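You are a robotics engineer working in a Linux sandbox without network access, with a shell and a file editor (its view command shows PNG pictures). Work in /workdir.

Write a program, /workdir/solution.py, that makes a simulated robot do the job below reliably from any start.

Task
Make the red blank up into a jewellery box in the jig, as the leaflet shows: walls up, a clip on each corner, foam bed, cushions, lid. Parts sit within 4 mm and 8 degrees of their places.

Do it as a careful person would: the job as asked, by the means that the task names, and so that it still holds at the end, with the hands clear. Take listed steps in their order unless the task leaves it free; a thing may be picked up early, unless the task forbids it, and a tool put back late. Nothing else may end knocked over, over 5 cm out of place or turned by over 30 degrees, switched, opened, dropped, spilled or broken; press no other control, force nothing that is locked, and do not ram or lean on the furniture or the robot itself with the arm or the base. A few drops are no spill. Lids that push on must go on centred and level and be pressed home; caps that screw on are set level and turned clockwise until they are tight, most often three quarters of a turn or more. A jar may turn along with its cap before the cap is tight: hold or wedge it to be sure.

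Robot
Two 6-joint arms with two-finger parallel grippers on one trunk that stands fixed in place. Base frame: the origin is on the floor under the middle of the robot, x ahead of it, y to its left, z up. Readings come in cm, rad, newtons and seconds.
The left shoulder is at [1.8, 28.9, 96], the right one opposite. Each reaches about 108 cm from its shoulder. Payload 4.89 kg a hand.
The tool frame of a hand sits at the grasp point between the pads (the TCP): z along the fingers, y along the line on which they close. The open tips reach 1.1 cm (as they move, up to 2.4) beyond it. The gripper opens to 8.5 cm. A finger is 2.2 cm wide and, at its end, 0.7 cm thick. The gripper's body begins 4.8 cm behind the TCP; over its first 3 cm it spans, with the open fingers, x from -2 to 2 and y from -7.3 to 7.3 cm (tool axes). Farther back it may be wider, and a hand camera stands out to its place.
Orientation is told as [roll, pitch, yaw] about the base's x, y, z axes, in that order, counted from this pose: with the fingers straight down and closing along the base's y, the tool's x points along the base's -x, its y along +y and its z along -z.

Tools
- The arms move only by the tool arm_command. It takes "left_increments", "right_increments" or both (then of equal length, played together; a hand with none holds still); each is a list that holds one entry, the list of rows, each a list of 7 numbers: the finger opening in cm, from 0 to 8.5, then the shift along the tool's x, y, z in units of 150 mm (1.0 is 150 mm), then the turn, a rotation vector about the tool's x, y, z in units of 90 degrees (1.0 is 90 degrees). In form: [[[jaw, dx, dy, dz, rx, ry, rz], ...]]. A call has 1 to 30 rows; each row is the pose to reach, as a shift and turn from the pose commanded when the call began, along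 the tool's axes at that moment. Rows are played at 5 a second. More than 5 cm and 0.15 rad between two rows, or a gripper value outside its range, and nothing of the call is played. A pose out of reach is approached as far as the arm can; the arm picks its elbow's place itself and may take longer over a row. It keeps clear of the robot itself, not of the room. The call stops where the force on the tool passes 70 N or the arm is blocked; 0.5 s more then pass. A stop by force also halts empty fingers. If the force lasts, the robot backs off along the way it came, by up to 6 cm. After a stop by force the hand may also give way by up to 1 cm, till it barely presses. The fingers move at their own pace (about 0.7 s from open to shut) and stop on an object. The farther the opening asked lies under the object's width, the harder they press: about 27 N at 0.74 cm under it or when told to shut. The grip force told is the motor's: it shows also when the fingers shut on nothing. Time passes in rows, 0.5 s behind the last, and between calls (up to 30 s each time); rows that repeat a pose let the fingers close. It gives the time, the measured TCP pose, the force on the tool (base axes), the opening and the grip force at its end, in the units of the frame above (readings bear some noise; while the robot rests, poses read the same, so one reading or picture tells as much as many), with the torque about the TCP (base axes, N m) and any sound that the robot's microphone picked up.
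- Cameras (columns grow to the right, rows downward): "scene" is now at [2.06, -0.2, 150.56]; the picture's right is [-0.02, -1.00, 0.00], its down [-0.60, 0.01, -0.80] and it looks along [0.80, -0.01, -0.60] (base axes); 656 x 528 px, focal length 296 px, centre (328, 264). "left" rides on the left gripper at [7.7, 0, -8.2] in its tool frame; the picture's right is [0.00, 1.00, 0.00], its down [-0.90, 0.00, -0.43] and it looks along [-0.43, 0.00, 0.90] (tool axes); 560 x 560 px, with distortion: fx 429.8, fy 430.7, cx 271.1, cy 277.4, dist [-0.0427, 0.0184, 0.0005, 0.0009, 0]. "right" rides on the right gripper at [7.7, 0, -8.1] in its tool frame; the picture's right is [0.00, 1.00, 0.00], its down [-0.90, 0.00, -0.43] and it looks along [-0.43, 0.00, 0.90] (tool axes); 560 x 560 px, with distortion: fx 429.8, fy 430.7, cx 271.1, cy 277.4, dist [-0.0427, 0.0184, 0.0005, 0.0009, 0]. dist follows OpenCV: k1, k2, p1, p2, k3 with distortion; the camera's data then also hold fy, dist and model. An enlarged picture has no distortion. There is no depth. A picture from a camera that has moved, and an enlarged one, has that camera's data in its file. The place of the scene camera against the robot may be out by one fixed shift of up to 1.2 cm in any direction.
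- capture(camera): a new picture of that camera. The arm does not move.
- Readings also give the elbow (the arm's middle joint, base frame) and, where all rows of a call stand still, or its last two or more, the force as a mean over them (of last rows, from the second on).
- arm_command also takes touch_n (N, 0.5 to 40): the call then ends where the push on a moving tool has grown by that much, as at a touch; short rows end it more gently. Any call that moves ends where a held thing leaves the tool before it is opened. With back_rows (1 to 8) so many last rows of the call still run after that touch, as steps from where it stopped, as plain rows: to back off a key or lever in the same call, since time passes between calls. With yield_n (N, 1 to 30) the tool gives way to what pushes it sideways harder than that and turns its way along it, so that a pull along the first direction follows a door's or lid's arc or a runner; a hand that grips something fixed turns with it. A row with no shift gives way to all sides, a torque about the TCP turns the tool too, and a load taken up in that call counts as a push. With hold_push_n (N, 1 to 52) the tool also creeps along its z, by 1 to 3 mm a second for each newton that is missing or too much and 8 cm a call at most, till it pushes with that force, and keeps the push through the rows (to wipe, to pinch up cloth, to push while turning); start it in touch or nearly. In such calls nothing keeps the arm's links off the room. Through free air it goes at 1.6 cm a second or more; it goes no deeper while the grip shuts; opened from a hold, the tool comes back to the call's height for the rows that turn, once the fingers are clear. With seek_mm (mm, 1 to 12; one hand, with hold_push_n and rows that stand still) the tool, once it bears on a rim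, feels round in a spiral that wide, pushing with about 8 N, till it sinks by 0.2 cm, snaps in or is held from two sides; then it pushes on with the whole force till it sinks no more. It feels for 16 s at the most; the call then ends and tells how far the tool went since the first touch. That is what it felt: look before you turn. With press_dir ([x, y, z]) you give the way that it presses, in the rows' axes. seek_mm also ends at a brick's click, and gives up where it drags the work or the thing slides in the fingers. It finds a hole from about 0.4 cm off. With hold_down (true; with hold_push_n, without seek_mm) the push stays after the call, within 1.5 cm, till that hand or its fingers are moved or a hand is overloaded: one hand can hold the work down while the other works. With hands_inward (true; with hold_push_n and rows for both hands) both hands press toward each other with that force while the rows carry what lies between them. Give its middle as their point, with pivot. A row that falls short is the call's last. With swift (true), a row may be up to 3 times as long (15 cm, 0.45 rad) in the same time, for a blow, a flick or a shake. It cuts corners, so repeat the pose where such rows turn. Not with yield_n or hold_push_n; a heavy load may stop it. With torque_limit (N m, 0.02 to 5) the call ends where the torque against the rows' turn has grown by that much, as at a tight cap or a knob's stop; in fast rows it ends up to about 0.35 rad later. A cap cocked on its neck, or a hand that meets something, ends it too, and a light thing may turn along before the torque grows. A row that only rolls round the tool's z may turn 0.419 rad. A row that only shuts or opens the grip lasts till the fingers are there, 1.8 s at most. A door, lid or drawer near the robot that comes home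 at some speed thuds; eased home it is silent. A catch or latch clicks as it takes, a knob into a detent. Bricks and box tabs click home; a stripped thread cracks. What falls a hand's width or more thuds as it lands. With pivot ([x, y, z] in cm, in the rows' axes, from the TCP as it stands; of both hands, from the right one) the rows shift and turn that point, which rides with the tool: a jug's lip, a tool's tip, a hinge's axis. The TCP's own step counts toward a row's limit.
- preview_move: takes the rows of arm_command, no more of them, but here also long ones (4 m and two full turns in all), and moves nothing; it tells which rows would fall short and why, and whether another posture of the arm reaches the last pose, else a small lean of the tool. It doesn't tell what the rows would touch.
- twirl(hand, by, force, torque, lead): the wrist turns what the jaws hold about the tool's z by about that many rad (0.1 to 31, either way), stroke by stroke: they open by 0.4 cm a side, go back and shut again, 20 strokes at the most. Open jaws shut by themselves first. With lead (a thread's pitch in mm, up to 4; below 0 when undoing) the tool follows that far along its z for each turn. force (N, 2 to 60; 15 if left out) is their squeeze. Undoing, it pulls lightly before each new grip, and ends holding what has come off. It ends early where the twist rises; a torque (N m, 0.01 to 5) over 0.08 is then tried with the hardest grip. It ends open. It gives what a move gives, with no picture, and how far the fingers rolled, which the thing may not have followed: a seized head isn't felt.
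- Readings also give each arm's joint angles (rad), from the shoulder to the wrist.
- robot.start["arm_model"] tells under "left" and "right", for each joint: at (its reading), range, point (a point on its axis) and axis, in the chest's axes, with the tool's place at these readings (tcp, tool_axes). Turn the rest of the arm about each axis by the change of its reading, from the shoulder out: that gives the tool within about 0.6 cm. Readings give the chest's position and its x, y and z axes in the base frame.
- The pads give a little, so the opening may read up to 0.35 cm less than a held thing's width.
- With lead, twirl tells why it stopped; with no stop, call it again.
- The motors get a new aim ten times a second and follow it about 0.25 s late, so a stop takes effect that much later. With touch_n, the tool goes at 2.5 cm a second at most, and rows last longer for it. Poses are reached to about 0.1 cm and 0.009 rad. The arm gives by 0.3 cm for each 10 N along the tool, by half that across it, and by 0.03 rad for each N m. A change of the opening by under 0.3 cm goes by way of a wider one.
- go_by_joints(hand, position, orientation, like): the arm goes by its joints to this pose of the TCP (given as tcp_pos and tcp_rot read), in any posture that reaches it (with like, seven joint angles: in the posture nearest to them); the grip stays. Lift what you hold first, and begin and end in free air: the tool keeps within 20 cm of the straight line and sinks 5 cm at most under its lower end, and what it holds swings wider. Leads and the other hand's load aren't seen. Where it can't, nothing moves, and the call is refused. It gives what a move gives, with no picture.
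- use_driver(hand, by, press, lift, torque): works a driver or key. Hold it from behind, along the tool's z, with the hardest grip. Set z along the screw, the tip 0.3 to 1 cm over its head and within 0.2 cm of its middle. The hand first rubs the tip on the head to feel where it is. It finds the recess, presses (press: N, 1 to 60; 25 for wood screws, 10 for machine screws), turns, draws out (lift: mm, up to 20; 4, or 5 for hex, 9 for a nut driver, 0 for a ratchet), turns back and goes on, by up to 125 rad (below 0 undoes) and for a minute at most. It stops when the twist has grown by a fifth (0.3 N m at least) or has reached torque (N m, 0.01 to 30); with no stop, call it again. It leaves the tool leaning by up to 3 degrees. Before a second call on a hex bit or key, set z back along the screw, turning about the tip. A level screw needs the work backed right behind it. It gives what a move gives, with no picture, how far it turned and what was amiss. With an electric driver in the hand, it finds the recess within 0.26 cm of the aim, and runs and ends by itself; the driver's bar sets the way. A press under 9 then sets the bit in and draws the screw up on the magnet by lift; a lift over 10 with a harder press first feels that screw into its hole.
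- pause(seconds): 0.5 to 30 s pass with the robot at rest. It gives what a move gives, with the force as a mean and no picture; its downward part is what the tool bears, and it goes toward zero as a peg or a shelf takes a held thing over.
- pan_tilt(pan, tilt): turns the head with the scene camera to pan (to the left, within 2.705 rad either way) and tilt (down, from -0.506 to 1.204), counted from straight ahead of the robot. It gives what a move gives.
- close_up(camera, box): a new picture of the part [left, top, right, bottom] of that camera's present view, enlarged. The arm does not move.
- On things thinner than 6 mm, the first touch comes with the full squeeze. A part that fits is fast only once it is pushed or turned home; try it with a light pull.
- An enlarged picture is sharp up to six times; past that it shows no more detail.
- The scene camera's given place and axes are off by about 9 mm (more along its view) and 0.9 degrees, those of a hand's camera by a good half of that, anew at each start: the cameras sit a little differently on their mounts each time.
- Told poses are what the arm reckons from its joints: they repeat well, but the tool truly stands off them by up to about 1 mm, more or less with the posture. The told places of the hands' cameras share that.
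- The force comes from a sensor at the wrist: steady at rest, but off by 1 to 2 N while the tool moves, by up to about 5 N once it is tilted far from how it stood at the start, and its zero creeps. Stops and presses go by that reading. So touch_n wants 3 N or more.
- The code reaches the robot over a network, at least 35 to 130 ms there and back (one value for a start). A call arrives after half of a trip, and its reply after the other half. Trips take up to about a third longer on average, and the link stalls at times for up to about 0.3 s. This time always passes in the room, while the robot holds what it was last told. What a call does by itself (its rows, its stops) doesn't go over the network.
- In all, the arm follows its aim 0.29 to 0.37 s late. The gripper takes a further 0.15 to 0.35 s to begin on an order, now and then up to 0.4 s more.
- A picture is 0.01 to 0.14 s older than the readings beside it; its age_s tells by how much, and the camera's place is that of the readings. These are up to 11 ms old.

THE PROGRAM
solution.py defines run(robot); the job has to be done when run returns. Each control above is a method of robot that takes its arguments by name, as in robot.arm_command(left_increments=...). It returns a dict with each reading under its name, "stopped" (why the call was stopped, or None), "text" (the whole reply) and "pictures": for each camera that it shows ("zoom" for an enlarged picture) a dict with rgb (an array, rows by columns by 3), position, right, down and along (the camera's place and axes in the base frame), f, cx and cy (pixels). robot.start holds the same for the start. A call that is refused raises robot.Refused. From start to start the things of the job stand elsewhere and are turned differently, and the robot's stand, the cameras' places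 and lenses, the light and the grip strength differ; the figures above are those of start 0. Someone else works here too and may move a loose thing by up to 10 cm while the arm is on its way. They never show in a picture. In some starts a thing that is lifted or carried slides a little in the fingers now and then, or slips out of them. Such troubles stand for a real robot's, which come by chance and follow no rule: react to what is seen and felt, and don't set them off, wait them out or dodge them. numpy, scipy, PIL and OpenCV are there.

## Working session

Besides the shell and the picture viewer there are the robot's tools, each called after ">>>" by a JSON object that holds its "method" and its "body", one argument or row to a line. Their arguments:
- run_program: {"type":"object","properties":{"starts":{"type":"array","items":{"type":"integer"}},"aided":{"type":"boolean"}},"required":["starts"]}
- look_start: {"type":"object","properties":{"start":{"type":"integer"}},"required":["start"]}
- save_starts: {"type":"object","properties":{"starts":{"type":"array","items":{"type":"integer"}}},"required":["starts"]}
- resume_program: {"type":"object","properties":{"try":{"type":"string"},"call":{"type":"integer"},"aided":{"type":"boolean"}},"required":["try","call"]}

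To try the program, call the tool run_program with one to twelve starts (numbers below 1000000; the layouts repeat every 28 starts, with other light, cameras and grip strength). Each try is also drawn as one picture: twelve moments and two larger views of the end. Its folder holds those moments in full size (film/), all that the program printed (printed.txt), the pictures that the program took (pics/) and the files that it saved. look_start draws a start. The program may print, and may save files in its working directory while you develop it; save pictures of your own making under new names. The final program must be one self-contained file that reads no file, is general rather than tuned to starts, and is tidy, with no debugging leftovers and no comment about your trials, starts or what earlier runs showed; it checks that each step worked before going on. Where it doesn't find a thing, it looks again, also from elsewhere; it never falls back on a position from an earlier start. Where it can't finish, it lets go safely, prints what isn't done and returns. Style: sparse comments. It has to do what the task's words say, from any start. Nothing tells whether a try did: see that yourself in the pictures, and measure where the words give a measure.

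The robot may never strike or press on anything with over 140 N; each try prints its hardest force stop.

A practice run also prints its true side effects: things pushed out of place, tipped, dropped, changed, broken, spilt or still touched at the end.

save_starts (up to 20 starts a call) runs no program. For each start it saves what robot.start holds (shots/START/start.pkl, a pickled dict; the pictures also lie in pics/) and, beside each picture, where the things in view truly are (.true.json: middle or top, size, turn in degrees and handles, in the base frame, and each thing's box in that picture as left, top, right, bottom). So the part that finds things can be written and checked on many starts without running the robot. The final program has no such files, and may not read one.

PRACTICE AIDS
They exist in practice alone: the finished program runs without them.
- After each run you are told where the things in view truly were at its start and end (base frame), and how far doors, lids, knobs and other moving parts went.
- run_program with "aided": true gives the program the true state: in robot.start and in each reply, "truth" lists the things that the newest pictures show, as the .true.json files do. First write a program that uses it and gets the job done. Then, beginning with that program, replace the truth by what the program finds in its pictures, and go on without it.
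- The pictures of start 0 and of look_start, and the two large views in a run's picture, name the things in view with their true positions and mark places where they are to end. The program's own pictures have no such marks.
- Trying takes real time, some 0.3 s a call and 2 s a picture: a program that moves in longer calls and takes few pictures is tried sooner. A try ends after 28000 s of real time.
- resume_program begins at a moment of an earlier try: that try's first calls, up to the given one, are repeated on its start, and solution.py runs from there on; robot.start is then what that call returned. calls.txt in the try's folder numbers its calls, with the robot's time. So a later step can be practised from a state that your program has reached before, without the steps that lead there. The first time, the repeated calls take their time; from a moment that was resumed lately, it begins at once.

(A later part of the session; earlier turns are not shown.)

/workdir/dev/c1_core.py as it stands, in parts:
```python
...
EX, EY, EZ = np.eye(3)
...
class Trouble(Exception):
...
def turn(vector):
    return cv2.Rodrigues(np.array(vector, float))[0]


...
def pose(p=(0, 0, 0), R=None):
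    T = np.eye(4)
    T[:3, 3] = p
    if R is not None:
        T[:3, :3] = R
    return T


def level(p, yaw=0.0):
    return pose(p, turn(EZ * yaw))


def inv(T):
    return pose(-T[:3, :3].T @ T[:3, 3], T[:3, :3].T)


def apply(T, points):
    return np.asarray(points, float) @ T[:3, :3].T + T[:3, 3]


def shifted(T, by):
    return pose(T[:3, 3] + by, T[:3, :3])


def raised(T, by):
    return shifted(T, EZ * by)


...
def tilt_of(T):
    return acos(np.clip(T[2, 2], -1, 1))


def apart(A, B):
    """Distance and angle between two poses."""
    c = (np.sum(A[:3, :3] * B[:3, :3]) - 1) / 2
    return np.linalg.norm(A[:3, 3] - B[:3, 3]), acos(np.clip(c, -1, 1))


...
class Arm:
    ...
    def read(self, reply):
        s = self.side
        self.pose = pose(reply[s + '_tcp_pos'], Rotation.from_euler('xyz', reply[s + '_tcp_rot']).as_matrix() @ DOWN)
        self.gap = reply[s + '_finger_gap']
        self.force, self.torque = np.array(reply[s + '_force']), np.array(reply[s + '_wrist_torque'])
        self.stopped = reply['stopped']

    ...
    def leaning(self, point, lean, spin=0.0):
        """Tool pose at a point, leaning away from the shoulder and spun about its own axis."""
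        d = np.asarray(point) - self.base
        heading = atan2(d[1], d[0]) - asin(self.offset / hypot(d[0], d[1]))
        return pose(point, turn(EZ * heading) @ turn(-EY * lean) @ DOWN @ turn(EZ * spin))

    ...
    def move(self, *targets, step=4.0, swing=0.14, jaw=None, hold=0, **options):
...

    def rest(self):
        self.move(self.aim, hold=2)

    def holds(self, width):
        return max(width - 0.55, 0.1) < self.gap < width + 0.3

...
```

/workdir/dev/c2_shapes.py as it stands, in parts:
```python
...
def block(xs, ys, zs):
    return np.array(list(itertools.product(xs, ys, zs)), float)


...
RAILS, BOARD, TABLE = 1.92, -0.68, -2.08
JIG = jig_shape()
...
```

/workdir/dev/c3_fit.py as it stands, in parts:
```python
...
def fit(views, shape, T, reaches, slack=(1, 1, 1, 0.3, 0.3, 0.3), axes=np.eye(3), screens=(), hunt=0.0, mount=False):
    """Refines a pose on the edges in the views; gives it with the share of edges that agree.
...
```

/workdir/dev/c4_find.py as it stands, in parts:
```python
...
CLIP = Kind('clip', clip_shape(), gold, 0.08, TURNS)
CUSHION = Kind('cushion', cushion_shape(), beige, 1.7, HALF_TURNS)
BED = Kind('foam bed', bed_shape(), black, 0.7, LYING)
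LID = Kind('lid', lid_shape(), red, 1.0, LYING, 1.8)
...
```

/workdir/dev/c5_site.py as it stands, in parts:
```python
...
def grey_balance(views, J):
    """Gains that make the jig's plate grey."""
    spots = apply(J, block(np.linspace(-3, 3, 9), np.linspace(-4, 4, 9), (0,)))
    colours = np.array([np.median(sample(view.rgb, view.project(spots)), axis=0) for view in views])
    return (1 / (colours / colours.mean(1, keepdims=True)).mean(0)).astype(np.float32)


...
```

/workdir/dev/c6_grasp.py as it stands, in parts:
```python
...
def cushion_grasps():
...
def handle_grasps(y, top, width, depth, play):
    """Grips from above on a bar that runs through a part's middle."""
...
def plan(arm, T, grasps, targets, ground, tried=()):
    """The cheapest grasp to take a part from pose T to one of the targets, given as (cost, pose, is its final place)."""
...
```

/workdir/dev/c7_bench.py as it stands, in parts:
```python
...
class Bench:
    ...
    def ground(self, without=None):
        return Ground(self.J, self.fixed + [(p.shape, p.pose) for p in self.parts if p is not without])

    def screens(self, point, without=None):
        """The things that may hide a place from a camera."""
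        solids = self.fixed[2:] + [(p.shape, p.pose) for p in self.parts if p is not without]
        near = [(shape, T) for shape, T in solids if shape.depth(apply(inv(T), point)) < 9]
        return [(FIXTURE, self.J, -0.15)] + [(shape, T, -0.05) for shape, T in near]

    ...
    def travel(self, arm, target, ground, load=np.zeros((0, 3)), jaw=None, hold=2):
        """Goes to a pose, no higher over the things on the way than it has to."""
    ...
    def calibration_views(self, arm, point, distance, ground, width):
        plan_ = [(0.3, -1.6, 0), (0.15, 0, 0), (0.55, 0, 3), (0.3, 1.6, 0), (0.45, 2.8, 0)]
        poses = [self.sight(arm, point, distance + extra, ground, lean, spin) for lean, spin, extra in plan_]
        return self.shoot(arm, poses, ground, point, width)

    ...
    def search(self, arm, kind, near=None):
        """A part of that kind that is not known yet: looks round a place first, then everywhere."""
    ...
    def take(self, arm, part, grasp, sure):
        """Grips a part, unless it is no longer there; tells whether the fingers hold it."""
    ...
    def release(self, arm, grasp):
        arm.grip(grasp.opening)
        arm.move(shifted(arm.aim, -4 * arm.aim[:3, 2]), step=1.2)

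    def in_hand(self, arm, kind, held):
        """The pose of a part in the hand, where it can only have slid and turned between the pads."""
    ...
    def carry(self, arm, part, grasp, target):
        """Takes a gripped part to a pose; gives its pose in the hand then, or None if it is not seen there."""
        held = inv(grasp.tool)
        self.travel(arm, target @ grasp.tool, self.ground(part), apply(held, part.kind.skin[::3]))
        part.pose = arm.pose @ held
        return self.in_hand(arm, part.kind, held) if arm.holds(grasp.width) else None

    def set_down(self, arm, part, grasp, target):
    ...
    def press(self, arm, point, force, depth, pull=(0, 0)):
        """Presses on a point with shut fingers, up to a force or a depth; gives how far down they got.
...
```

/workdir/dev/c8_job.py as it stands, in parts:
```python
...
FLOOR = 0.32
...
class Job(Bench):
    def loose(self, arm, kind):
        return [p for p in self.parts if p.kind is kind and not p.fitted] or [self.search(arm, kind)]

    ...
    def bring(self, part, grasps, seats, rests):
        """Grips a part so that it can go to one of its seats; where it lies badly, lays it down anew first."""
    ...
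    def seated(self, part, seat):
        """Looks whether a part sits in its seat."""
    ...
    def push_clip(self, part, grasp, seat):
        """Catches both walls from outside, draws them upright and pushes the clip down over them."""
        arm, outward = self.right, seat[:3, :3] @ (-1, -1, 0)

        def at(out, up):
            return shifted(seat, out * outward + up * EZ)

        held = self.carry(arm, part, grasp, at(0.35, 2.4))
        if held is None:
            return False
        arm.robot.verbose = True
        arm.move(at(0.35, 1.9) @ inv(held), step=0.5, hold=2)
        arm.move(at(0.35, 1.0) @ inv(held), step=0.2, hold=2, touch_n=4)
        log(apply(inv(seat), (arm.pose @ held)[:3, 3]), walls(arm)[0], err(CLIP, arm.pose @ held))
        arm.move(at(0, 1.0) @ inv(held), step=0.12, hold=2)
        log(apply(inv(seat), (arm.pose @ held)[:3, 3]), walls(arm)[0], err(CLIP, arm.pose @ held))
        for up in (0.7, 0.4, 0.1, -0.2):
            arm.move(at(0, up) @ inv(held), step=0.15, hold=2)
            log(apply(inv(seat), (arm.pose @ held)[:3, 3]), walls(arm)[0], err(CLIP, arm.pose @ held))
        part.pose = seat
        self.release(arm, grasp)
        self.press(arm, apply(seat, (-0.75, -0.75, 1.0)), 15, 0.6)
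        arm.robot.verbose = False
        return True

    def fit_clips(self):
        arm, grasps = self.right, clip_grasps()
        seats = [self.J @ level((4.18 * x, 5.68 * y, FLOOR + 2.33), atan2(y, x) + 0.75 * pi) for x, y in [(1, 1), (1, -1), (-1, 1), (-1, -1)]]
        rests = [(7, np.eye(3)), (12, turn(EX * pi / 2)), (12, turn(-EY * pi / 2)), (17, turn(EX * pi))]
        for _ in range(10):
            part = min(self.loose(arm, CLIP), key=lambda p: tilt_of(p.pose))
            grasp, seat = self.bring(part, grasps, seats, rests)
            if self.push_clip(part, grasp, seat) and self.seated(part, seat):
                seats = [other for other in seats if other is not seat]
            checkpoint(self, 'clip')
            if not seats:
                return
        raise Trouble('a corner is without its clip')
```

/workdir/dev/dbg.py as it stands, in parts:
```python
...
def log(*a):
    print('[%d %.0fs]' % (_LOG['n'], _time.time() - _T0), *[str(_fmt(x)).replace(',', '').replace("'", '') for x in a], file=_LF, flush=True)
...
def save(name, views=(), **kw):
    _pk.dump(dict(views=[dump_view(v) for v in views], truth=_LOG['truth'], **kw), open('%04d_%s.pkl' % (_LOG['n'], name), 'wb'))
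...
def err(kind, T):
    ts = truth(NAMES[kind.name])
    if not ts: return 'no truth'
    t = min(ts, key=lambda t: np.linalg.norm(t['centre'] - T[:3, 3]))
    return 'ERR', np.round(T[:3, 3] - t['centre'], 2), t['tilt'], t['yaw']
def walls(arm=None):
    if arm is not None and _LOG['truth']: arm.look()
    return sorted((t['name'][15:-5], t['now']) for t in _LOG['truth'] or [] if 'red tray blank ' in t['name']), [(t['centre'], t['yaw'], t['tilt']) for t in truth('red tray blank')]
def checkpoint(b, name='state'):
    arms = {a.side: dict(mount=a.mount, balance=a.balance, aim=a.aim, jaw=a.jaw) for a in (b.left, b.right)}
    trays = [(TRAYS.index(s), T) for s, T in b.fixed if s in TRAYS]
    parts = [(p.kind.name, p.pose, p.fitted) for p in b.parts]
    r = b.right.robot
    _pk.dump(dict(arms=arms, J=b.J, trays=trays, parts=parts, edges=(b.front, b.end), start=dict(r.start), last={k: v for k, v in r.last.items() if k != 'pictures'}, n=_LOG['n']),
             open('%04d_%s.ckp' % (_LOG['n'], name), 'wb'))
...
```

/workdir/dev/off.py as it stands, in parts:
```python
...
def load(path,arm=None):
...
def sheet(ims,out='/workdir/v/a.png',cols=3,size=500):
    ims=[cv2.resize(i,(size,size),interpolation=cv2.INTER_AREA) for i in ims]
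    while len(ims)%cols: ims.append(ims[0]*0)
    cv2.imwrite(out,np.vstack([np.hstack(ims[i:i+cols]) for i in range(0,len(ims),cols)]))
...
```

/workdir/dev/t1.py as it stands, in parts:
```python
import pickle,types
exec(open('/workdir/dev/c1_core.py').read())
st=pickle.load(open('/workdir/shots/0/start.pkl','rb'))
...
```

>>> {"method": "resume_program", "body": {
  "try": "016_start13",
  "call": 164,
  "aided": true
}}

```text
start 13: the program ran to its end; ended at 732 s after 216 calls; force stops 0; side effects: none; picture: runs/017_start13/film.png
truly, at the start (base frame, cm): red tray blank middle [79.2, 19.0, 77.1], turned -90.0 degrees; corner clip middle [73.6, -20.8, 75.2], turned 171.0 degrees; corner clip middle [86.7, -31.8, 75.2], turned -139.0 degrees; corner clip middle [95.6, -15.7, 74.0], turned 1.0 degrees; corner clip middle [69.3, 8.4, 75.2], turned 87.0 degrees; foam bed middle [79.2, -32.5, 75.2], turned -90.0 degrees; ring cushion middle [69.7, -0.5, 75.7], turned -148.0 degrees; ring cushion middle [84.9, -18.8, 75.7], turned -141.0 degrees; ribboned lid middle [83.6, 42.3, 76.0], turned 141.0 degrees; red tray blank left wall middle [79.2, 27.0, 77.1], turned to -0.0 degrees (shut 90.0, open 0.0); red tray blank near wall middle [72.7, 19.0, 77.1], turned to -0.0 degrees (shut 90.0, open 0.0); red tray blank far wall middle [85.7, 19.0, 77.1], turned to -0.0 degrees (shut 90.0, open 0.0); red tray blank right wall middle [79.2, 11.0, 77.1], turned to -0.0 degrees (shut 90.0, open 0.0); front left blank near short wall middle [93.5, 30.6, 73.1], turned to 0.0 degrees (shut 0.0, open 90.0); front left blank left long wall middle [99.7, 37.0, 73.1], turned to 0.0 degrees (shut 0.0, open 90.0); front right blank near short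 wall middle [93.5, 14.4, 73.1], turned to 0.0 degrees (shut 0.0, open 90.0)
truly, at the end (base frame, cm): red tray blank middle [81.3, -1.5, 75.5], turned -90.0 degrees; corner clip middle [76.8, 4.2, 78.0], turned 89.0 degrees; corner clip middle [76.8, -7.4, 78.1], turned 180.0 degrees; corner clip middle [85.5, 4.2, 77.7], turned 0.0 degrees; corner clip middle [85.6, -7.4, 77.9], turned -89.0 degrees; ring cushion middle [69.7, -0.5, 75.7], turned -148.0 degrees; ring cushion middle [84.9, -18.8, 75.7], turned -141.0 degrees; ribboned lid middle [83.6, 42.4, 76.0], turned 141.0 degrees; red tray blank left wall middle [81.3, 5.1, 76.9], turned to 89.2 degrees (shut 90.0, open 0.0); red tray blank far wall middle [86.3, -1.5, 76.9], turned to 89.6 degrees (shut 90.0, open 0.0); red tray blank near wall middle [76.1, -1.4, 77.2], turned to 81.8 degrees (shut 90.0, open 0.0); forming jig middle [81.2, -1.5, 75.7], turned -90.0 degrees; plywood board middle [79.2, 1.0, 75.0], turned -90.0 degrees; red tray blank right wall middle [81.3, -8.1, 77.1], turned to 83.9 degrees (shut 90.0, open 0.0); taped tray middle [99.0, -1.5, 73.9], turned -86.0 degrees; front right blank near short wall middle [93.5, 14.4, 73.1], turned to 0.0 degrees (shut 0.0, open 90.0)
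truly, parts that move: red tray blank left wall turns from 90 (shut) to 0 (open) degrees: -0 at the start, -0 to 89.9 on the way, 89.2 at the end; red tray blank near wall turns from 90 (shut) to 0 (open) degrees: -0 at the start, -0 to 89.5 on the way, 81.8 at the end; red tray blank far wall turns from 90 (shut) to 0 (open) degrees: -0 at the start, -0 to 89.6 on the way, 89.6 at the end; red tray blank right wall turns from 90 (shut) to 0 (open) degrees: -0 at the start, -0 to 92.3 on the way, 83.9 at the end; front left blank near short wall turns from 0 (shut) to 90 (open) degrees: 0 at the start, 0 to 0 on the way, 0 at the end; front left blank left long wall turns from 0 (shut) to 90 (open) degrees: 0 at the start, 0 to 0 on the way, 0 at the end; front right blank near short wall turns from 0 (shut) to 90 (open) degrees: 0 at the start, 0 to 0 on the way, 0 at the end; front right blank right long wall turns from 0 (shut) to 90 (open) degrees: 0 at the start, 0 to 0 on the way, 0 at the end
```

```bash
cd /workdir; cut -c1-200 runs/017_start13/log.txt | tr -d "[]" | head -120
```

```text
170 387s inspect clip 5.41 -30.231 0.214 5.107 0.923 0 2.219 0.925 5 ERR -0.02 -0.02 0.11 0 -139.0
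170 387s plan 3.296 0 -4.18 -5.68 2.65 width 0.72 leans 0.002 0.0 strains 0.123 2.515
172 396s take clip 5.293 0.953 0.01 -0.004 -0.0 ERR -0.01 -0.03 0.11 0 -139.0
175 402s gripped 0.72 0.69 0.1 0.1 -0.4
177 409s in hand clip 5.043 4.902 4.687 4.844 2.511 1.805 0.002 0.005 0.181 0.0 0.036 0.0 ERR 0.18 -0.1 -0.05 0 180.0
178 412s    right 77.47 -8.39 82.01 -0.001 -0.038 0.0 F -0.3 0.0 -0.2 gap 0.69 43.6  
179 414s    right 77.47 -8.37 81.07 -0.001 -0.038 0.0 F -0.2 -0.2 -0.5 gap 0.69 43.6  
180 416s -0.325 -0.246 0.976 far 85.8 left 89.1 near 88.0 right 85.5 ERR 0.17 -0.03 -0.09 2 180.0
181 419s    right 77.82 -8.07 81.07 -0.003 -0.038 0.0 F -0.5 -1.1 0.0 gap 0.69 43.9  
182 420s 0.025 0.05 0.974 far 85.8 left 87.5 near 88.0 right 88.7 ERR 0.12 -0.03 -0.09 2 180.0
183 423s    right 77.84 -8.1 80.88 -0.003 -0.038 0.0 F 0.0 -0.6 -0.2 gap 0.69 43.4  
184 424s 0.045 0.021 0.784 far 85.7 left 86.1 near 88.1 right 89.1 ERR 0.14 -0.06 -0.08 2 180.0
185 427s    right 77.83 -8.03 80.5 -0.003 -0.038 0.0 F -0.1 -1.1 0.2 gap 0.69 44.0  
186 428s 0.035 0.091 0.404 far 85.6 left 85.3 near 88.1 right 90.4 ERR 0.13 -0.09 -0.06 2 180.0
187 431s    right 77.87 -8.07 80.23 -0.004 -0.037 0.0 F -0.6 -0.6 0.1 gap 0.69 43.7  
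188 433s 0.072 0.048 0.134 far 85.1 left 85.2 near 88.6 right 90.2 ERR 0.17 -0.03 -0.03 2 180.0
189 435s    right 77.85 -8.07 80.02 -0.002 -0.037 0.0 F -0.6 -0.1 2.0 gap 0.69 44.1  
190 436s 0.052 0.053 -0.074 far 84.8 left 85.1 near 88.6 right 90.0 ERR 0.15 -0.03 -0.04 2 180.0
191 438s    right 77.86 -8.07 79.94 -0.002 -0.037 0.0 F 0.5 -0.3 0.3 gap 1.47 0.1  
192 440s    right 77.75 -8.0 83.88 -0.002 -0.037 0.0 F 0.3 0.3 -0.5 gap 1.47 0.1  
193 443s    right 77.38 -7.62 82.71 -0.002 -0.029 0.277 F 0.0 0.2 0.1 gap 0.0 35.0  
194 446s    right 77.38 -7.63 81.21 -0.002 -0.029 0.277 F -0.1 -0.1 0.0 gap 0.0 35.2  
195 447s    right 77.4 -7.61 80.92 -0.002 -0.029 0.277 F 0.0 0.3 2.4 gap 0.0 33.7  
196 449s    right 77.42 -7.61 80.88 -0.002 -0.028 0.277 F -2.0 -0.6 11.7 gap 0.0 33.9  
197 451s    right 77.42 -7.65 80.85 0.0 -0.029 0.277 F -3.0 0.3 18.4 gap 0.0 34.0  
197 451s press -4.93 -6.43 3.65 -3.0 0.1 18.3 0.341
198 453s    right 77.49 -7.55 82.35 -0.002 -0.029 0.277 F 0.0 0.5 -0.3 gap 0.0 35.5  
204 471s seated clip 5.341 0.872 -0.037 0.006 0.082 0.017 ERR 0.09 -0.08 0.04 0 180.0
210 486s inspect clip -7.615 -19.292 0.228 4.824 0.917 0 0.616 0.861 14 ERR 0.08 -0.09 0.14 0 171.0
210 487s plan 3.263 0 -4.18 5.68 2.65 width 0.72 leans 0.008 0.0 strains 0.004 2.57
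213 498s take clip 5.045 0.947 0.032 0.005 -0.0 ERR 0.11 -0.08 0.14 0 171.0
216 504s gripped 0.72 0.69 0.1 0.3 -0.7
218 513s in hand clip 4.438 4.297 3.842 4.318 1.319 1.141 -0.015 0.004 0.199 0.0 0.052 0.0 ERR 0.12 -0.06 -0.12 1 90.0
219 514s    right 77.61 5.34 82.03 0.0 -0.052 0.0 F -0.4 0.1 -0.7 gap 0.69 44.0  
220 517s    right 77.6 5.34 81.17 0.0 -0.052 0.0 F 0.4 0.5 -0.3 gap 0.69 43.8  
221 518s -0.427 -0.208 1.048 far 85.2 left 84.9 near 88.3 right 89.4 ERR 0.21 -0.1 -0.01 2 90.0
222 521s    right 77.91 5.02 81.17 0.0 -0.051 -0.002 F -0.7 1.4 -0.4 gap 0.69 43.4  
223 522s -0.109 0.098 1.049 far 84.4 left 86.9 near 89.5 right 88.6 ERR 0.21 -0.11 -0.11 2 90.0
224 525s    right 77.9 5.03 80.81 0.0 -0.052 0.0 F -0.4 0.4 -0.1 gap 0.69 43.6  
225 526s -0.117 0.092 0.688 far 84.3 left 86.8 near 89.1 right 87.9 ERR 0.21 -0.11 -0.07 2 90.0
226 530s    right 77.87 5.04 80.5 0.0 -0.052 0.0 F 0.1 0.9 0.1 gap 0.69 43.9  
227 531s -0.127 0.062 0.378 far 84.1 left 86.7 near 89.0 right 87.8 ERR 0.18 -0.1 -0.08 2 90.0
228 535s    right 77.88 5.03 80.24 0.0 -0.052 0.0 F -0.3 0.1 -0.3 gap 0.69 43.6  
229 537s -0.117 0.072 0.118 far 83.8 left 86.5 near 89.0 right 87.8 ERR 0.19 -0.11 -0.04 2 90.0
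230 540s    right 77.84 5.06 80.02 0.0 -0.052 0.0 F -0.1 0.5 2.5 gap 0.69 43.6  
231 541s -0.147 0.032 -0.102 far 83.4 left 86.4 near 89.2 right 87.8 ERR 0.15 -0.08 -0.06 2 90.0
232 543s    right 77.86 5.06 79.94 0.0 -0.052 0.0 F -0.1 0.4 -0.8 gap 1.47 0.0  
233 544s    right 77.63 5.04 83.89 0.0 -0.052 0.0 F 0.1 0.3 -1.0 gap 1.47 0.0  
234 547s    right 77.39 5.33 82.73 0.0 -0.029 0.426 F -0.1 0.3 -0.4 gap 0.0 34.5  
235 549s    right 77.38 5.35 81.22 0.0 -0.029 0.426 F 0.3 0.1 -0.3 gap 0.0 35.0  
236 550s    right 77.43 5.34 80.9 0.0 -0.029 0.426 F -0.2 -0.3 2.4 gap 0.0 33.7  
237 553s    right 77.45 5.38 80.86 0.0 -0.032 0.426 F -1.8 -0.5 9.4 gap 0.0 34.2  
238 555s    right 77.43 5.4 80.84 0.0 -0.033 0.426 F -1.4 -0.7 16.2 gap 0.0 34.0  
238 555s press -4.93 6.43 3.65 -1.3 -1.0 16.6 0.351
239 557s    right 77.47 5.5 82.35 0.0 -0.03 0.426 F 0.4 0.1 -1.0 gap 0.0 34.8  
245 576s seated clip 5.778 0.754 -0.047 0.166 0.064 0.008 ERR 0.12 -0.22 0.04 1 90.0
251 592s inspect clip -11.927 9.937 0.221 3.856 0.94 2 3.882 0.929 2 ERR 0.07 -0.09 0.05 0 87.0
251 593s plan 3.442 0 4.18 -5.68 2.65 width 0.72 leans 0.031 0.0 strains 0.116 2.665
253 598s take clip 3.947 0.952 0.023 -0.039 0.001 ERR 0.1 -0.13 0.05 0 87.0
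256 606s gripped 0.72 0.69 0.4 0.1 -0.3
259 618s in hand clip 4.209 4.069 3.55 2.812 2.229 1.92 -0.059 0.006 0.211 0.0 0.014 0.0 ERR 0.07 -0.05 0.16 1 -90.0
260 621s    right 86.75 -6.86 81.99 -0.004 -0.011 1.564 F 0.6 0.2 -0.7 gap 0.69 43.9  
261 624s    right 86.72 -6.83 81.18 -0.004 -0.011 1.564 F 0.2 0.5 0.4 gap 0.69 44.0  
262 625s -0.228 -0.427 1.074 far 82.0 left 86.7 near 89.5 right 86.2 ERR 0.08 -0.13 0.11 1 -90.0
263 629s    right 86.45 -6.52 81.16 -0.006 -0.008 1.565 F 2.1 -0.9 -0.4 gap 0.69 43.8  
264 630s 0.073 -0.161 1.054 far 84.8 left 85.5 near 88.8 right 90.8 ERR 0.11 -0.13 0.09 1 -90.0
265 634s    right 86.42 -6.54 80.82 -0.004 -0.01 1.565 F 1.3 -1.1 -0.4 gap 0.69 43.0  
266 636s 0.058 -0.127 0.714 far 85.5 left 84.3 near 87.6 right 90.5 ERR 0.08 -0.04 0.15 1 -90.0
267 639s    right 86.35 -6.53 80.54 -0.004 -0.01 1.565 F 1.6 -0.3 -0.5 gap 0.69 43.7  
268 640s 0.068 -0.057 0.434 far 86.8 left 83.5 near 87.1 right 91.7 ERR 0.01 -0.13 0.07 1 -90.0
269 644s    right 86.4 -6.52 80.28 -0.004 -0.008 1.565 F 1.3 -1.0 0.3 gap 0.69 44.3  
270 646s 0.073 -0.107 0.176 far 87.0 left 82.9 near 86.3 right 92.2 ERR 0.06 -0.13 0.11 1 -90.0
271 649s    right 86.42 -6.5 80.2 -0.004 -0.008 1.565 F 0.5 -2.5 4.4 gap 0.69 43.9  
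272 650s 0.093 -0.127 0.096 far 87.1 left 82.5 near 86.1 right 92.3 ERR 0.08 -0.11 0.13 1 -90.0
273 653s    right 86.41 -6.51 80.22 -0.004 -0.01 1.565 F 0.4 -0.2 -0.5 gap 1.47 0.1  
274 655s    right 86.36 -6.51 83.93 -0.004 -0.01 1.565 F 0.5 0.2 -0.9 gap 1.47 0.1  
275 660s    right 87.28 -7.67 82.76 0.0 -0.026 0.244 F 0.3 0.2 -0.6 gap 0.0 34.8  
276 662s    right 87.28 -7.69 81.21 0.0 -0.026 0.244 F 0.2 0.0 -0.2 gap 0.0 35.1  
277 664s    right 87.28 -7.69 80.91 0.0 -0.026 0.244 F 0.8 -0.2 2.1 gap 0.0 33.6  
278 666s    right 87.31 -7.69 80.86 0.0 -0.028 0.245 F -0.3 -0.2 9.6 gap 0.0 33.3  
279 669s    right 87.37 -7.66 80.83 0.0 -0.028 0.245 F -1.3 -0.6 15.8 gap 0.0 33.3  
279 669s press 4.93 -6.43 3.65 -1.6 -0.8 16.4 0.361
280 672s    right 87.4 -7.58 82.32 0.0 -0.026 0.244 F 0.6 -0.1 -0.5 gap 0.0 35.1  
286 690s seated clip 4.756 0.792 0.206 0.027 0.044 0.01 ERR -0.15 -0.1 0.04 1 -90.0
292 706s inspect clip 14.371 -14.181 -1.005 5.187 0.731 178 4.95 0.721 171 ERR 0.06 -0.08 0.14 180 1.0
292 706s plan 18.817 17 -7.0 -17.0 0.12 width 2.4 leans 0.243 0.262 strains 0.229 0.107
294 714s take clip 8.056 0.909 -0.009 -0.003 -0.001 ERR 0.05 -0.08 0.14 180 1.0
297 721s gripped 2.4 2.37 -0.2 0.6 -0.3
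299 731s in hand clip 5.298 5.151 4.288 4.62 2.508 3.332 0.024 0.003 0.033 -0.0 -0.015 0.0 ERR 0.05 -0.07 0.12 178 -90.0
301 737s    right 74.32 -18.44 77.55 -0.003 -0.249 -1.574 F -0.4 0.1 -0.3 gap 2.37 43.0 stopped in row 5 (right hand): the force on the tool changed by as much as was asked; the comma 
309 757s inspect clip -7.034 -16.986 0.12 8.119 0.913 179 2.03 0.853 12 ERR 0.08 -0.03 0.14 180 -90.0
309 758s plan 16.511 12 -7.0 -17.0 0.52 width 0.72 leans 0.776 0.785 strains 0.122 0.002
311 764s take clip 5.809 0.935 -0.005 0.019 -0.001 ERR 0.08 -0.01 0.14 180 -90.0
314 772s gripped 0.72 0.69 -1.2 0.4 -1.3
316 781s in hand clip 4.082 3.954 3.54 3.756 1.712 2.923 -0.126 0.002 0.134 -0.0 0.025 0.0 ERR 0.12 -0.22 0.04 90 -137.0
318 787s    right 72.8 -16.81 77.96 -0.007 -0.806 -0.515 F -0.9 2.3 -0.3 gap 0.71 43.4 stopped in row 5 (right hand): the force on the tool changed by as much as was asked; the comma 
326 807s inspect clip -7.034 -16.986 0.52 5.511 0.926 91 1.132 0.896 89 ERR 0.04 -0.14 0.01 90 -92.0
326 807s plan 11.245 7 -7.0 -17.0 0.12 width 0.72 leans 0.545 1.047 strains 0.066 0.302
328 814s take clip 6.02 0.93 0.006 -0.033 -0.004 ERR 0.05 -0.17 0.01 90 -92.0
331 821s gripped 0.72 0.71 1.5 -0.7 0.5
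334 838s in hand clip 2.799 2.662 2.407 2.488 0.337 -0.044 -0.058 0.003 -0.022 0.0 -0.016 0.0 ERR -0.0 -0.15 -0.05 1 59.0
344 863s inspect clip -7.034 -16.986 0.12 5.022 0.919 0 3.197 0.907 4 ERR 0.06 -0.08 0.12 0 60.0
344 864s plan 1.028 -3 4.18 5.68 2.65 width 0.72 leans 0.269 0.262 strains 0.003 2.681
347 874s take clip 5.704 0.875 0.011 -0.024 -0.0 ERR 0.07 -0.11 0.12 0 60.0
350 881s gripped 0.72 0.71 0.8 0.6 0.4
353 901s in hand clip 3.838 3.699 2.06 2.188 0.273 0.693 -0.039 0.002 0.064 0.0 0.009 0.0 ERR -0.04 -0.13 -0.05 0 0.0
354 903s    right 84.42 5.2 82.11 0.0 0.258 3.138 F 0.1 0.5 -0.4 gap 0.71 43.8  
355 907s    right 84.4 5.25 81.14 0.0 0.258 3.138 F -1.7 1.0 0.5 gap 0.71 43.2  
356 909s -0.347 -0.344 0.942 far 82.1 left 80.3 near 88.5 right 90.4 ERR 0.02 -0.1 -0.02 1 0.0
357 914s    right 84.07 4.91 81.17 -0.002 0.26 3.14 F 1.4 2.1 0.1 gap 0.71 44.1  
358 915s -0.025 -0.011 0.973 far 87.7 left 87.3 near 84.6 right 88.4 ERR 0.0 -0.13 0.01 1 0.0
359 917s    right 84.09 4.94 80.92 -0.002 0.26 3.14 F 0.8 1.9 0.0 gap 0.69 44.2  
360 919s -0.044 -0.041 0.723 far 87.3 left 87.5 near 84.4 right 86.8 ERR 0.02 -0.1 -0.04 1 0.0
361 922s    right 84.07 4.94 80.58 0.0 0.26 3.14 F 1.3 1.8 0.7 gap 0.69 43.8  
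362 924s -0.024 -0.036 0.385 far 87.9 left 87.8 near 83.8 right 86.4 ERR -0.0 -0.1 0.02 1 0.0
363 927s    right 84.08 4.92 80.32 0.0 0.26 3.138 F 0.7 2.0 0.6 gap 0.69 43.8  
364 928s -0.032 -0.013 0.125 far 88.1 left 89.7 near 83.8 right 84.9 ERR 0.01 -0.13 -0.04 1 0.0
365 932s    right 84.07 4.94 80.14 0.0 0.262 3.138 F 0.5 1.3 3.8 gap 0.69 43.2  
366 933s -0.027 -0.033 -0.053 far 89.5 left 89.9 near 82.8 right 84.3 ERR 0.0 -0.11 -0.01 1 0.0
367 936s    right 84.07 4.94 80.16 0.0 0.26 3.138 F 0.0 0.7 -0.4 gap 1.52 0.0  
```

```bash
cd /workdir/dev; tail -12 ../runs/017_start13/log.txt | tr -d '[]' | cut -c1-200; cat > t17.py <<'E'
from off import *
ims=[]
for f in sorted(glob.glob('/workdir/runs/017_start13/*_seated.pkl')):
    d=load(f); ims+=[v.rgb[...,::-1] for v in d['views']]
sheet(ims,cols=4,size=380)
E
python t17.py
```

```text
365 932s    right 84.07 4.94 80.14 0.0 0.262 3.138 F 0.5 1.3 3.8 gap 0.69 43.2  
366 933s -0.027 -0.033 -0.053 far 89.5 left 89.9 near 82.8 right 84.3 ERR 0.0 -0.11 -0.01 1 0.0
367 936s    right 84.07 4.94 80.16 0.0 0.26 3.138 F 0.0 0.7 -0.4 gap 1.52 0.0  
368 938s    right 83.01 4.95 83.85 0.0 0.26 3.138 F -0.1 0.8 -0.4 gap 1.52 0.1  
369 945s    right 86.78 5.05 82.78 -0.003 -0.182 0.382 F 0.4 0.4 -0.1 gap 0.0 34.0  
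370 947s    right 86.81 5.06 81.29 -0.003 -0.182 0.382 F 0.2 0.5 -0.3 gap 0.0 34.2  
371 949s    right 86.79 5.06 81.02 -0.003 -0.183 0.382 F 0.0 0.7 3.7 gap 0.0 33.6  
372 951s    right 86.8 5.06 80.98 -0.003 -0.183 0.382 F -0.7 -0.2 9.0 gap 0.0 33.7  
373 955s    right 86.79 5.08 80.97 -0.005 -0.189 0.382 F 0.1 0.1 15.2 gap 0.0 33.9  
373 955s press 4.93 6.43 3.65 -0.3 -0.3 15.3 0.347
374 957s    right 86.5 4.96 82.38 -0.005 -0.187 0.382 F 0.1 0.4 -0.6 gap 0.0 34.3  
380 975s seated clip 5.225 0.718 0.065 0.054 0.06 0.031 ERR -0.02 -0.14 0.04 2 0.0
```

View /workdir/v/a.png

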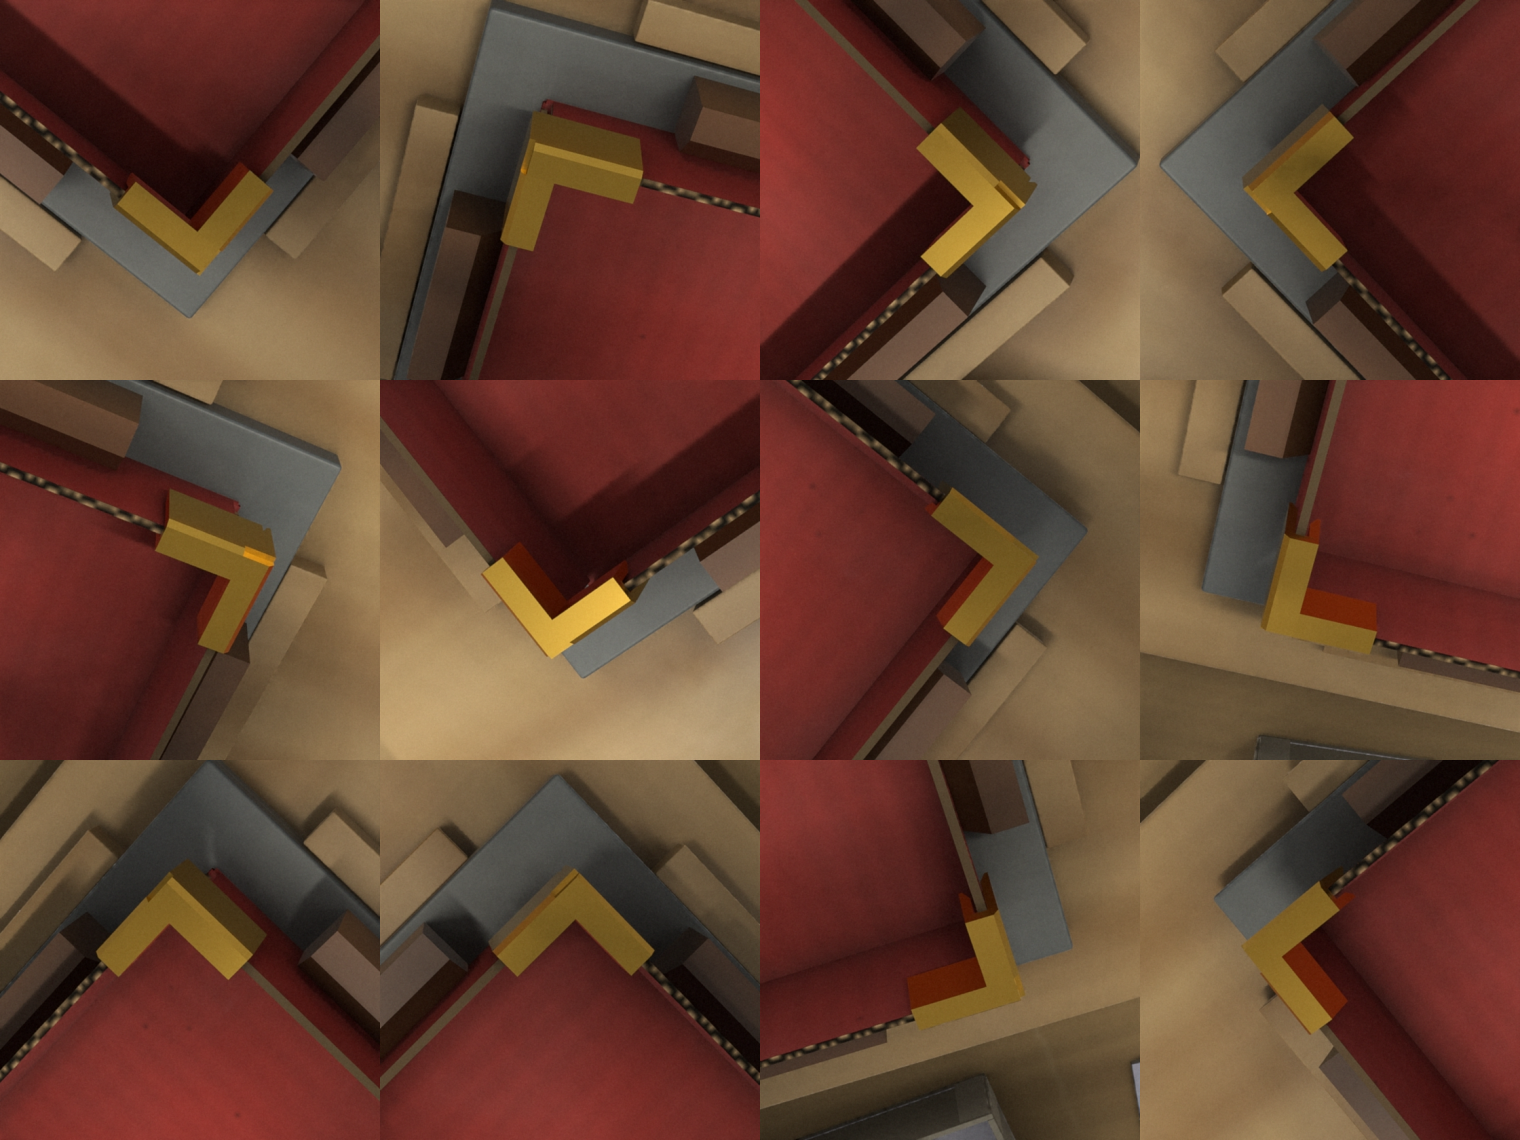

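View /workdir/runs/017_start13/film.png

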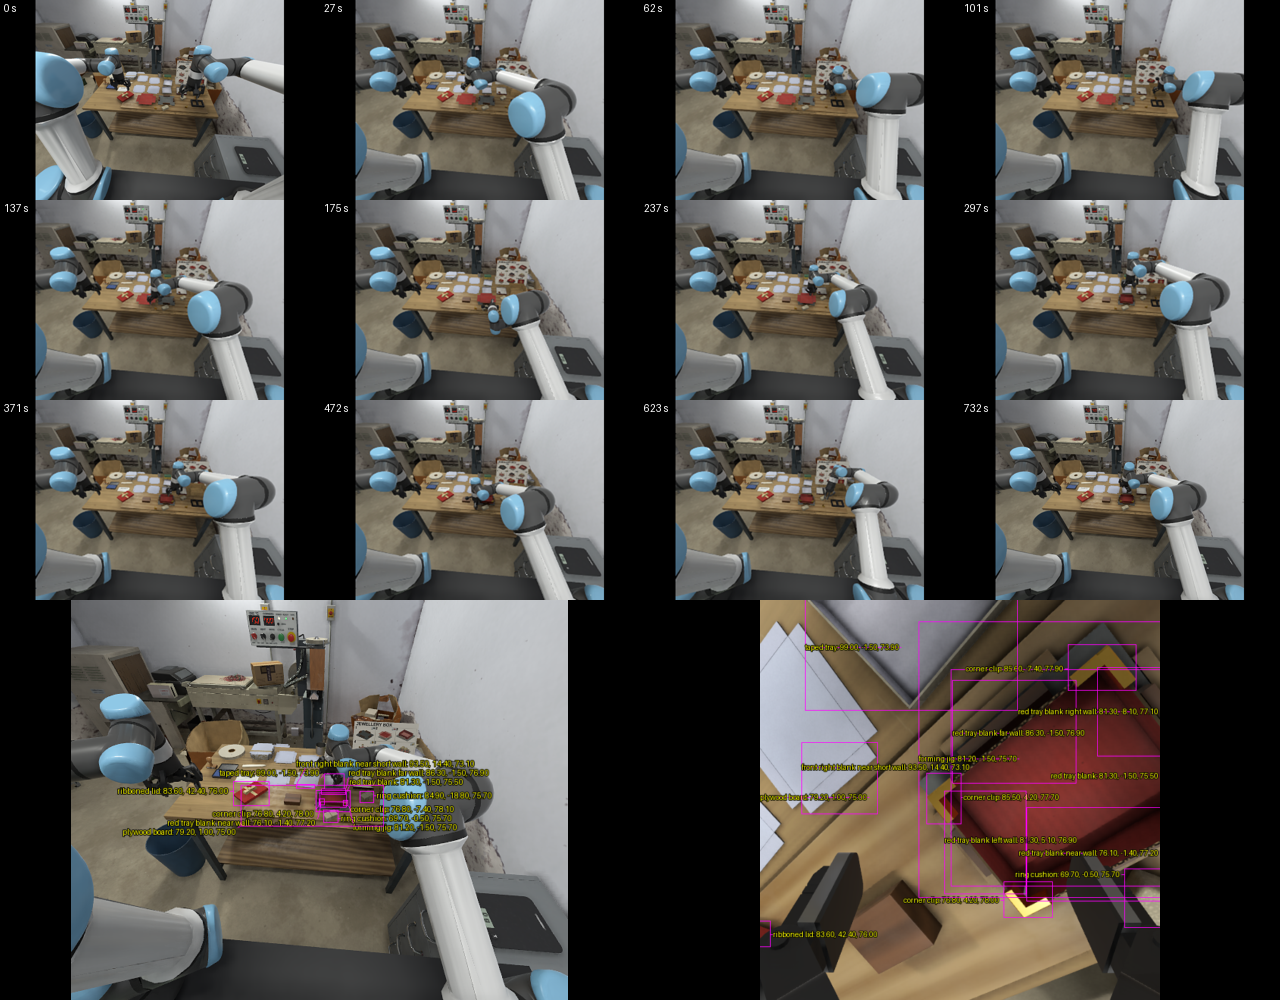

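```bash
cd /workdir/dev; python - <<'E'
import json
t=json.load(open('/workdir/shots/0/pics/000_scene.true.json'))
t=t['things'] if isinstance(t,dict) else t
for x in t:
    if x['name'] in('ribboned lid','foam bed','ring cushion','corner clip','forming jig'): print(x)
s=open('c1_core.py').read()
s=s.replace("""    def rest(self):
        self.move(self.aim, hold=2)
""","""    def settle(self, T):
        \"\"\"Goes to a pose nearby in free air, making up for what the arm falls short by.\"\"\"
        for _ in range(3):
            reached = self.move(T, step=0.5, swing=0.05, hold=2, touch_n=5)
            log('   settle', (self.pose - T)[:3, 3], apart(self.pose, T)[1])
            off, angle = apart(self.pose, T)
            if not reached or off < 0.04 and angle < 0.006:
                break
            self.aim = self.pose
        return reached
""")
open('c1_core.py','w').write(s)

s=open('c8_job.py').read()
a=s.index("        arm.robot.verbose = True\n"); b=s.index("    def fit_clips")
s=s[:a]+'''        arm.settle(at(0.35, 1.9) @ inv(held))
        if arm.move(at(0.35, 1.0) @ inv(held), step=0.25, hold=1, touch_n=4):
            arm.move(at(0, 1.0) @ inv(held), step=0.12, hold=1)
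            arm.move(at(0, -0.2) @ inv(held), step=0.2, hold=2, touch_n=8)
        log('pushed', apply(inv(seat), (arm.pose @ held)[:3, 3]), arm.force, walls(arm)[0], err(CLIP, arm.pose @ held))
        part.pose = seat
        self.release(arm, grasp)
        return True

'''+s[b:]
s+='''
    def lower(self, part, grasp, seat, hover, outside):
        """Lowers a part into its seat, or over it; where it lands on a rim, shifts it off and tries again."""
        arm, shift = self.right, np.zeros(3)
        held = self.carry(arm, part, grasp, raised(seat, hover + 0.5))
        for attempt in range(8 if held is not None else 0):
            tool = shifted(seat, shift) @ inv(held)
            arm.settle(raised(tool, hover))
            force, torque = arm.force, arm.torque
            arm.move(raised(tool, -0.15), step=0.25, hold=2, touch_n=4)
            short = arm.pose[2, 3] - tool[2, 3]
            log('lower', shift, short, arm.force - force, arm.torque - torque, walls(arm), err(part.kind, arm.pose @ held))
            arm.move(raised(arm.aim, -0.2), hold=3)
            short = arm.pose[2, 3] - tool[2, 3]
            log('   more', shift, short, arm.force - force, arm.torque - torque)
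            if short < 0.3:
                part.pose = seat
                self.release(arm, grasp)
                return True
            if not arm.holds(grasp.width):
                break
            shift = turn(EZ * attempt * 2.4) @ EX * (0.12 + 0.03 * attempt)
            arm.move(raised(arm.aim, hover - short), step=0.5)
            held = self.in_hand(arm, part.kind, held)
            if held is None:
                break
        return False

    def fit_bed(self):
        arm, grasps = self.right, handle_grasps(EX, 0.8, 1.7, 1.2, 0.8)
        seats = [self.J @ level((0, 0, FLOOR + 0.8), s * pi / 2) for s in (1, -1)]
        self.press(arm, self.at(0, 0, FLOOR + 0.6), 20, 1)
        log(walls(arm))
        for _ in range(3):
            part = self.loose(arm, BED)[0]
            grasp, seat = self.bring(part, grasps, seats, [(7, np.eye(3))])
            if self.lower(part, grasp, seat, 3.6, False) and self.seated(part, seat):
                return
        raise Trouble('the foam bed is not in the box')

    def fit_cushions(self):
        arm, grasps = self.right, cushion_grasps()
        seats = [self.J @ level((0, 2.75 * y, FLOOR + 1.35), s * pi / 2) for y in (1, -1) for s in (1, -1)]
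        for _ in range(6):
            part = min(self.loose(arm, CUSHION), key=lambda p: tilt_of(p.pose))
            grasp, seat = self.bring(part, grasps, seats, [(7, np.eye(3)), (12, turn(EY * pi / 2)), (12, turn(-EY * pi / 2))])
            if self.lower(part, grasp, seat, 3.4, False) and self.seated(part, seat):
                seats = [other for other in seats if apart(other, seat)[0] > 1]
            if not seats:
                return
        raise Trouble('a cushion is not in its pocket')

    def fetch_lid(self, grasps):
        """The left hand sets the lid on the blank's stand, where the right hand reaches it."""
        left = self.left
        self.travel(self.right, self.right.leaning([52, -48, 105], 0.2), self.ground(), jaw=8.5)
        views = self.calibration_views(left, self.at(0, 0, 2), 29, self.ground(), 24)
        log('left views', len(views))
        save('lcal', views, J=self.J)
        J, agree = fit(views, JIG, self.J, [0.4, 0.3, 0.3, 0.2, 0.15, 0.1, 0.1], (0.1, 0.1, 0.1, 0.001, 0.001, 0.005), hunt=1.5, mount=True, screens=self.screens(self.at(0, 0))[1:])
        log('left jig', agree, (J - self.J)[:3, 3], inv(left.told_mount) @ left.mount)
        left.balance = grey_balance(views, self.J)
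        part = self.search(left, LID)
        stand = [(0, self.J @ level((-2, 20.5, RAILS + 1.5), s * pi / 2), True) for s in (1, -1)]
        cost, grasp, target = plan(left, part.pose, grasps, stand, self.ground(part))
        if self.take(left, part, grasp, False):
            self.set_down(left, part, grasp, target[1])
        self.travel(left, left.leaning([50, 48, 105], 0.2), self.ground())

    def fit_lid(self):
        arm, grasps = self.right, handle_grasps(EY, 2.0, 2.0, 1.6, 0.8)
        self.fetch_lid(grasps)
        checkpoint(self, 'lid')
        self.put_lid()

    def put_lid(self):
        arm, grasps = self.right, handle_grasps(EY, 2.0, 2.0, 1.6, 0.8)
        seats = [self.J @ level((0, 0, FLOOR + 3.35), s * pi / 2) for s in (1, -1)]
        part = self.loose(arm, LID)[0]
        grasp, seat = self.bring(part, grasps, seats, [])
        self.lower(part, grasp, seat, 2.0, True) and self.seated(part, seat)
'''
s=s.replace("            checkpoint(self, 'clip')\n","")
open('c8_job.py','w').write(s)
s=open('c5_site.py').read()
s=s.replace("spots = apply(J, block(np.linspace(-3, 3, 9), np.linspace(-4, 4, 9), (0,)))","spots = apply(J, block(np.linspace(-3, 3, 9), np.linspace(-4, 4, 9), (0,)))")
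open('c5_site.py','w').write(s)
E
ls ../runs/017_start13/*.ckp; sed -n '/def grey_balance/,/^$/p' c5_site.py
```

```text
{'name': 'corner clip', 'centre': [70.9, -11.7, 73.8], 'size': [2.4, 2.4, 1.6], 'yaw': -165.0, 'tilt': 180, 'foot_top_z': [73.0, 74.6], 'box': [354, 320, 363, 328]}
{'name': 'corner clip', 'centre': [93.7, -39.7, 75.2], 'size': [2.4, 2.4, 1.6], 'yaw': 28.0, 'tilt': 0, 'foot_top_z': [74.4, 76.0], 'box': [419, 273, 426, 281]}
{'name': 'corner clip', 'centre': [75.5, -4.3, 75.2], 'size': [2.4, 2.4, 1.6], 'yaw': -116.0, 'tilt': 0, 'foot_top_z': [74.4, 76.0], 'box': [334, 306, 341, 315]}
{'name': 'corner clip', 'centre': [86.1, -26.1, 75.2], 'size': [2.4, 2.4, 1.6], 'yaw': -93.0, 'tilt': 0, 'foot_top_z': [74.4, 76.0]}
{'name': 'foam bed', 'centre': [80.3, -45.8, 75.2], 'size': [12.1, 9.1, 1.6], 'yaw': 110.0, 'tilt': 0, 'foot_top_z': [74.4, 76.0], 'box': [429, 287, 473, 314]}
{'name': 'ring cushion', 'centre': [99.5, -34.2, 75.0], 'size': [3.6, 6.3, 2.7], 'yaw': 103.0, 'tilt': 33, 'foot_top_z': [72.9, 77.1], 'box': [399, 261, 414, 275]}
{'name': 'ring cushion', 'centre': [87.4, -31.8, 75.7], 'size': [3.6, 6.3, 2.7], 'yaw': 104.0, 'tilt': 0, 'foot_top_z': [74.4, 77.1], 'box': [400, 278, 416, 294]}
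{'name': 'ribboned lid', 'centre': [84.5, 31.0, 76.1], 'size': [14.5, 11.5, 3.5], 'yaw': -173.0, 'tilt': 0, 'foot_top_z': [74.4, 77.9], 'box': [221, 279, 257, 311]}
../runs/017_start13/0204_clip.ckp
../runs/017_start13/0245_clip.ckp
../runs/017_start13/0286_clip.ckp
../runs/017_start13/0380_clip.ckp
def grey_balance(views, J):
    """Gains that make the jig's plate grey."""
    spots = apply(J, block(np.linspace(-3, 3, 9), np.linspace(-4, 4, 9), (0,)))
    colours = np.array([np.median(sample(view.rgb, view.project(spots)), axis=0) for view in views])
    return (1 / (colours / colours.mean(1, keepdims=True)).mean(0)).astype(np.float32)
```

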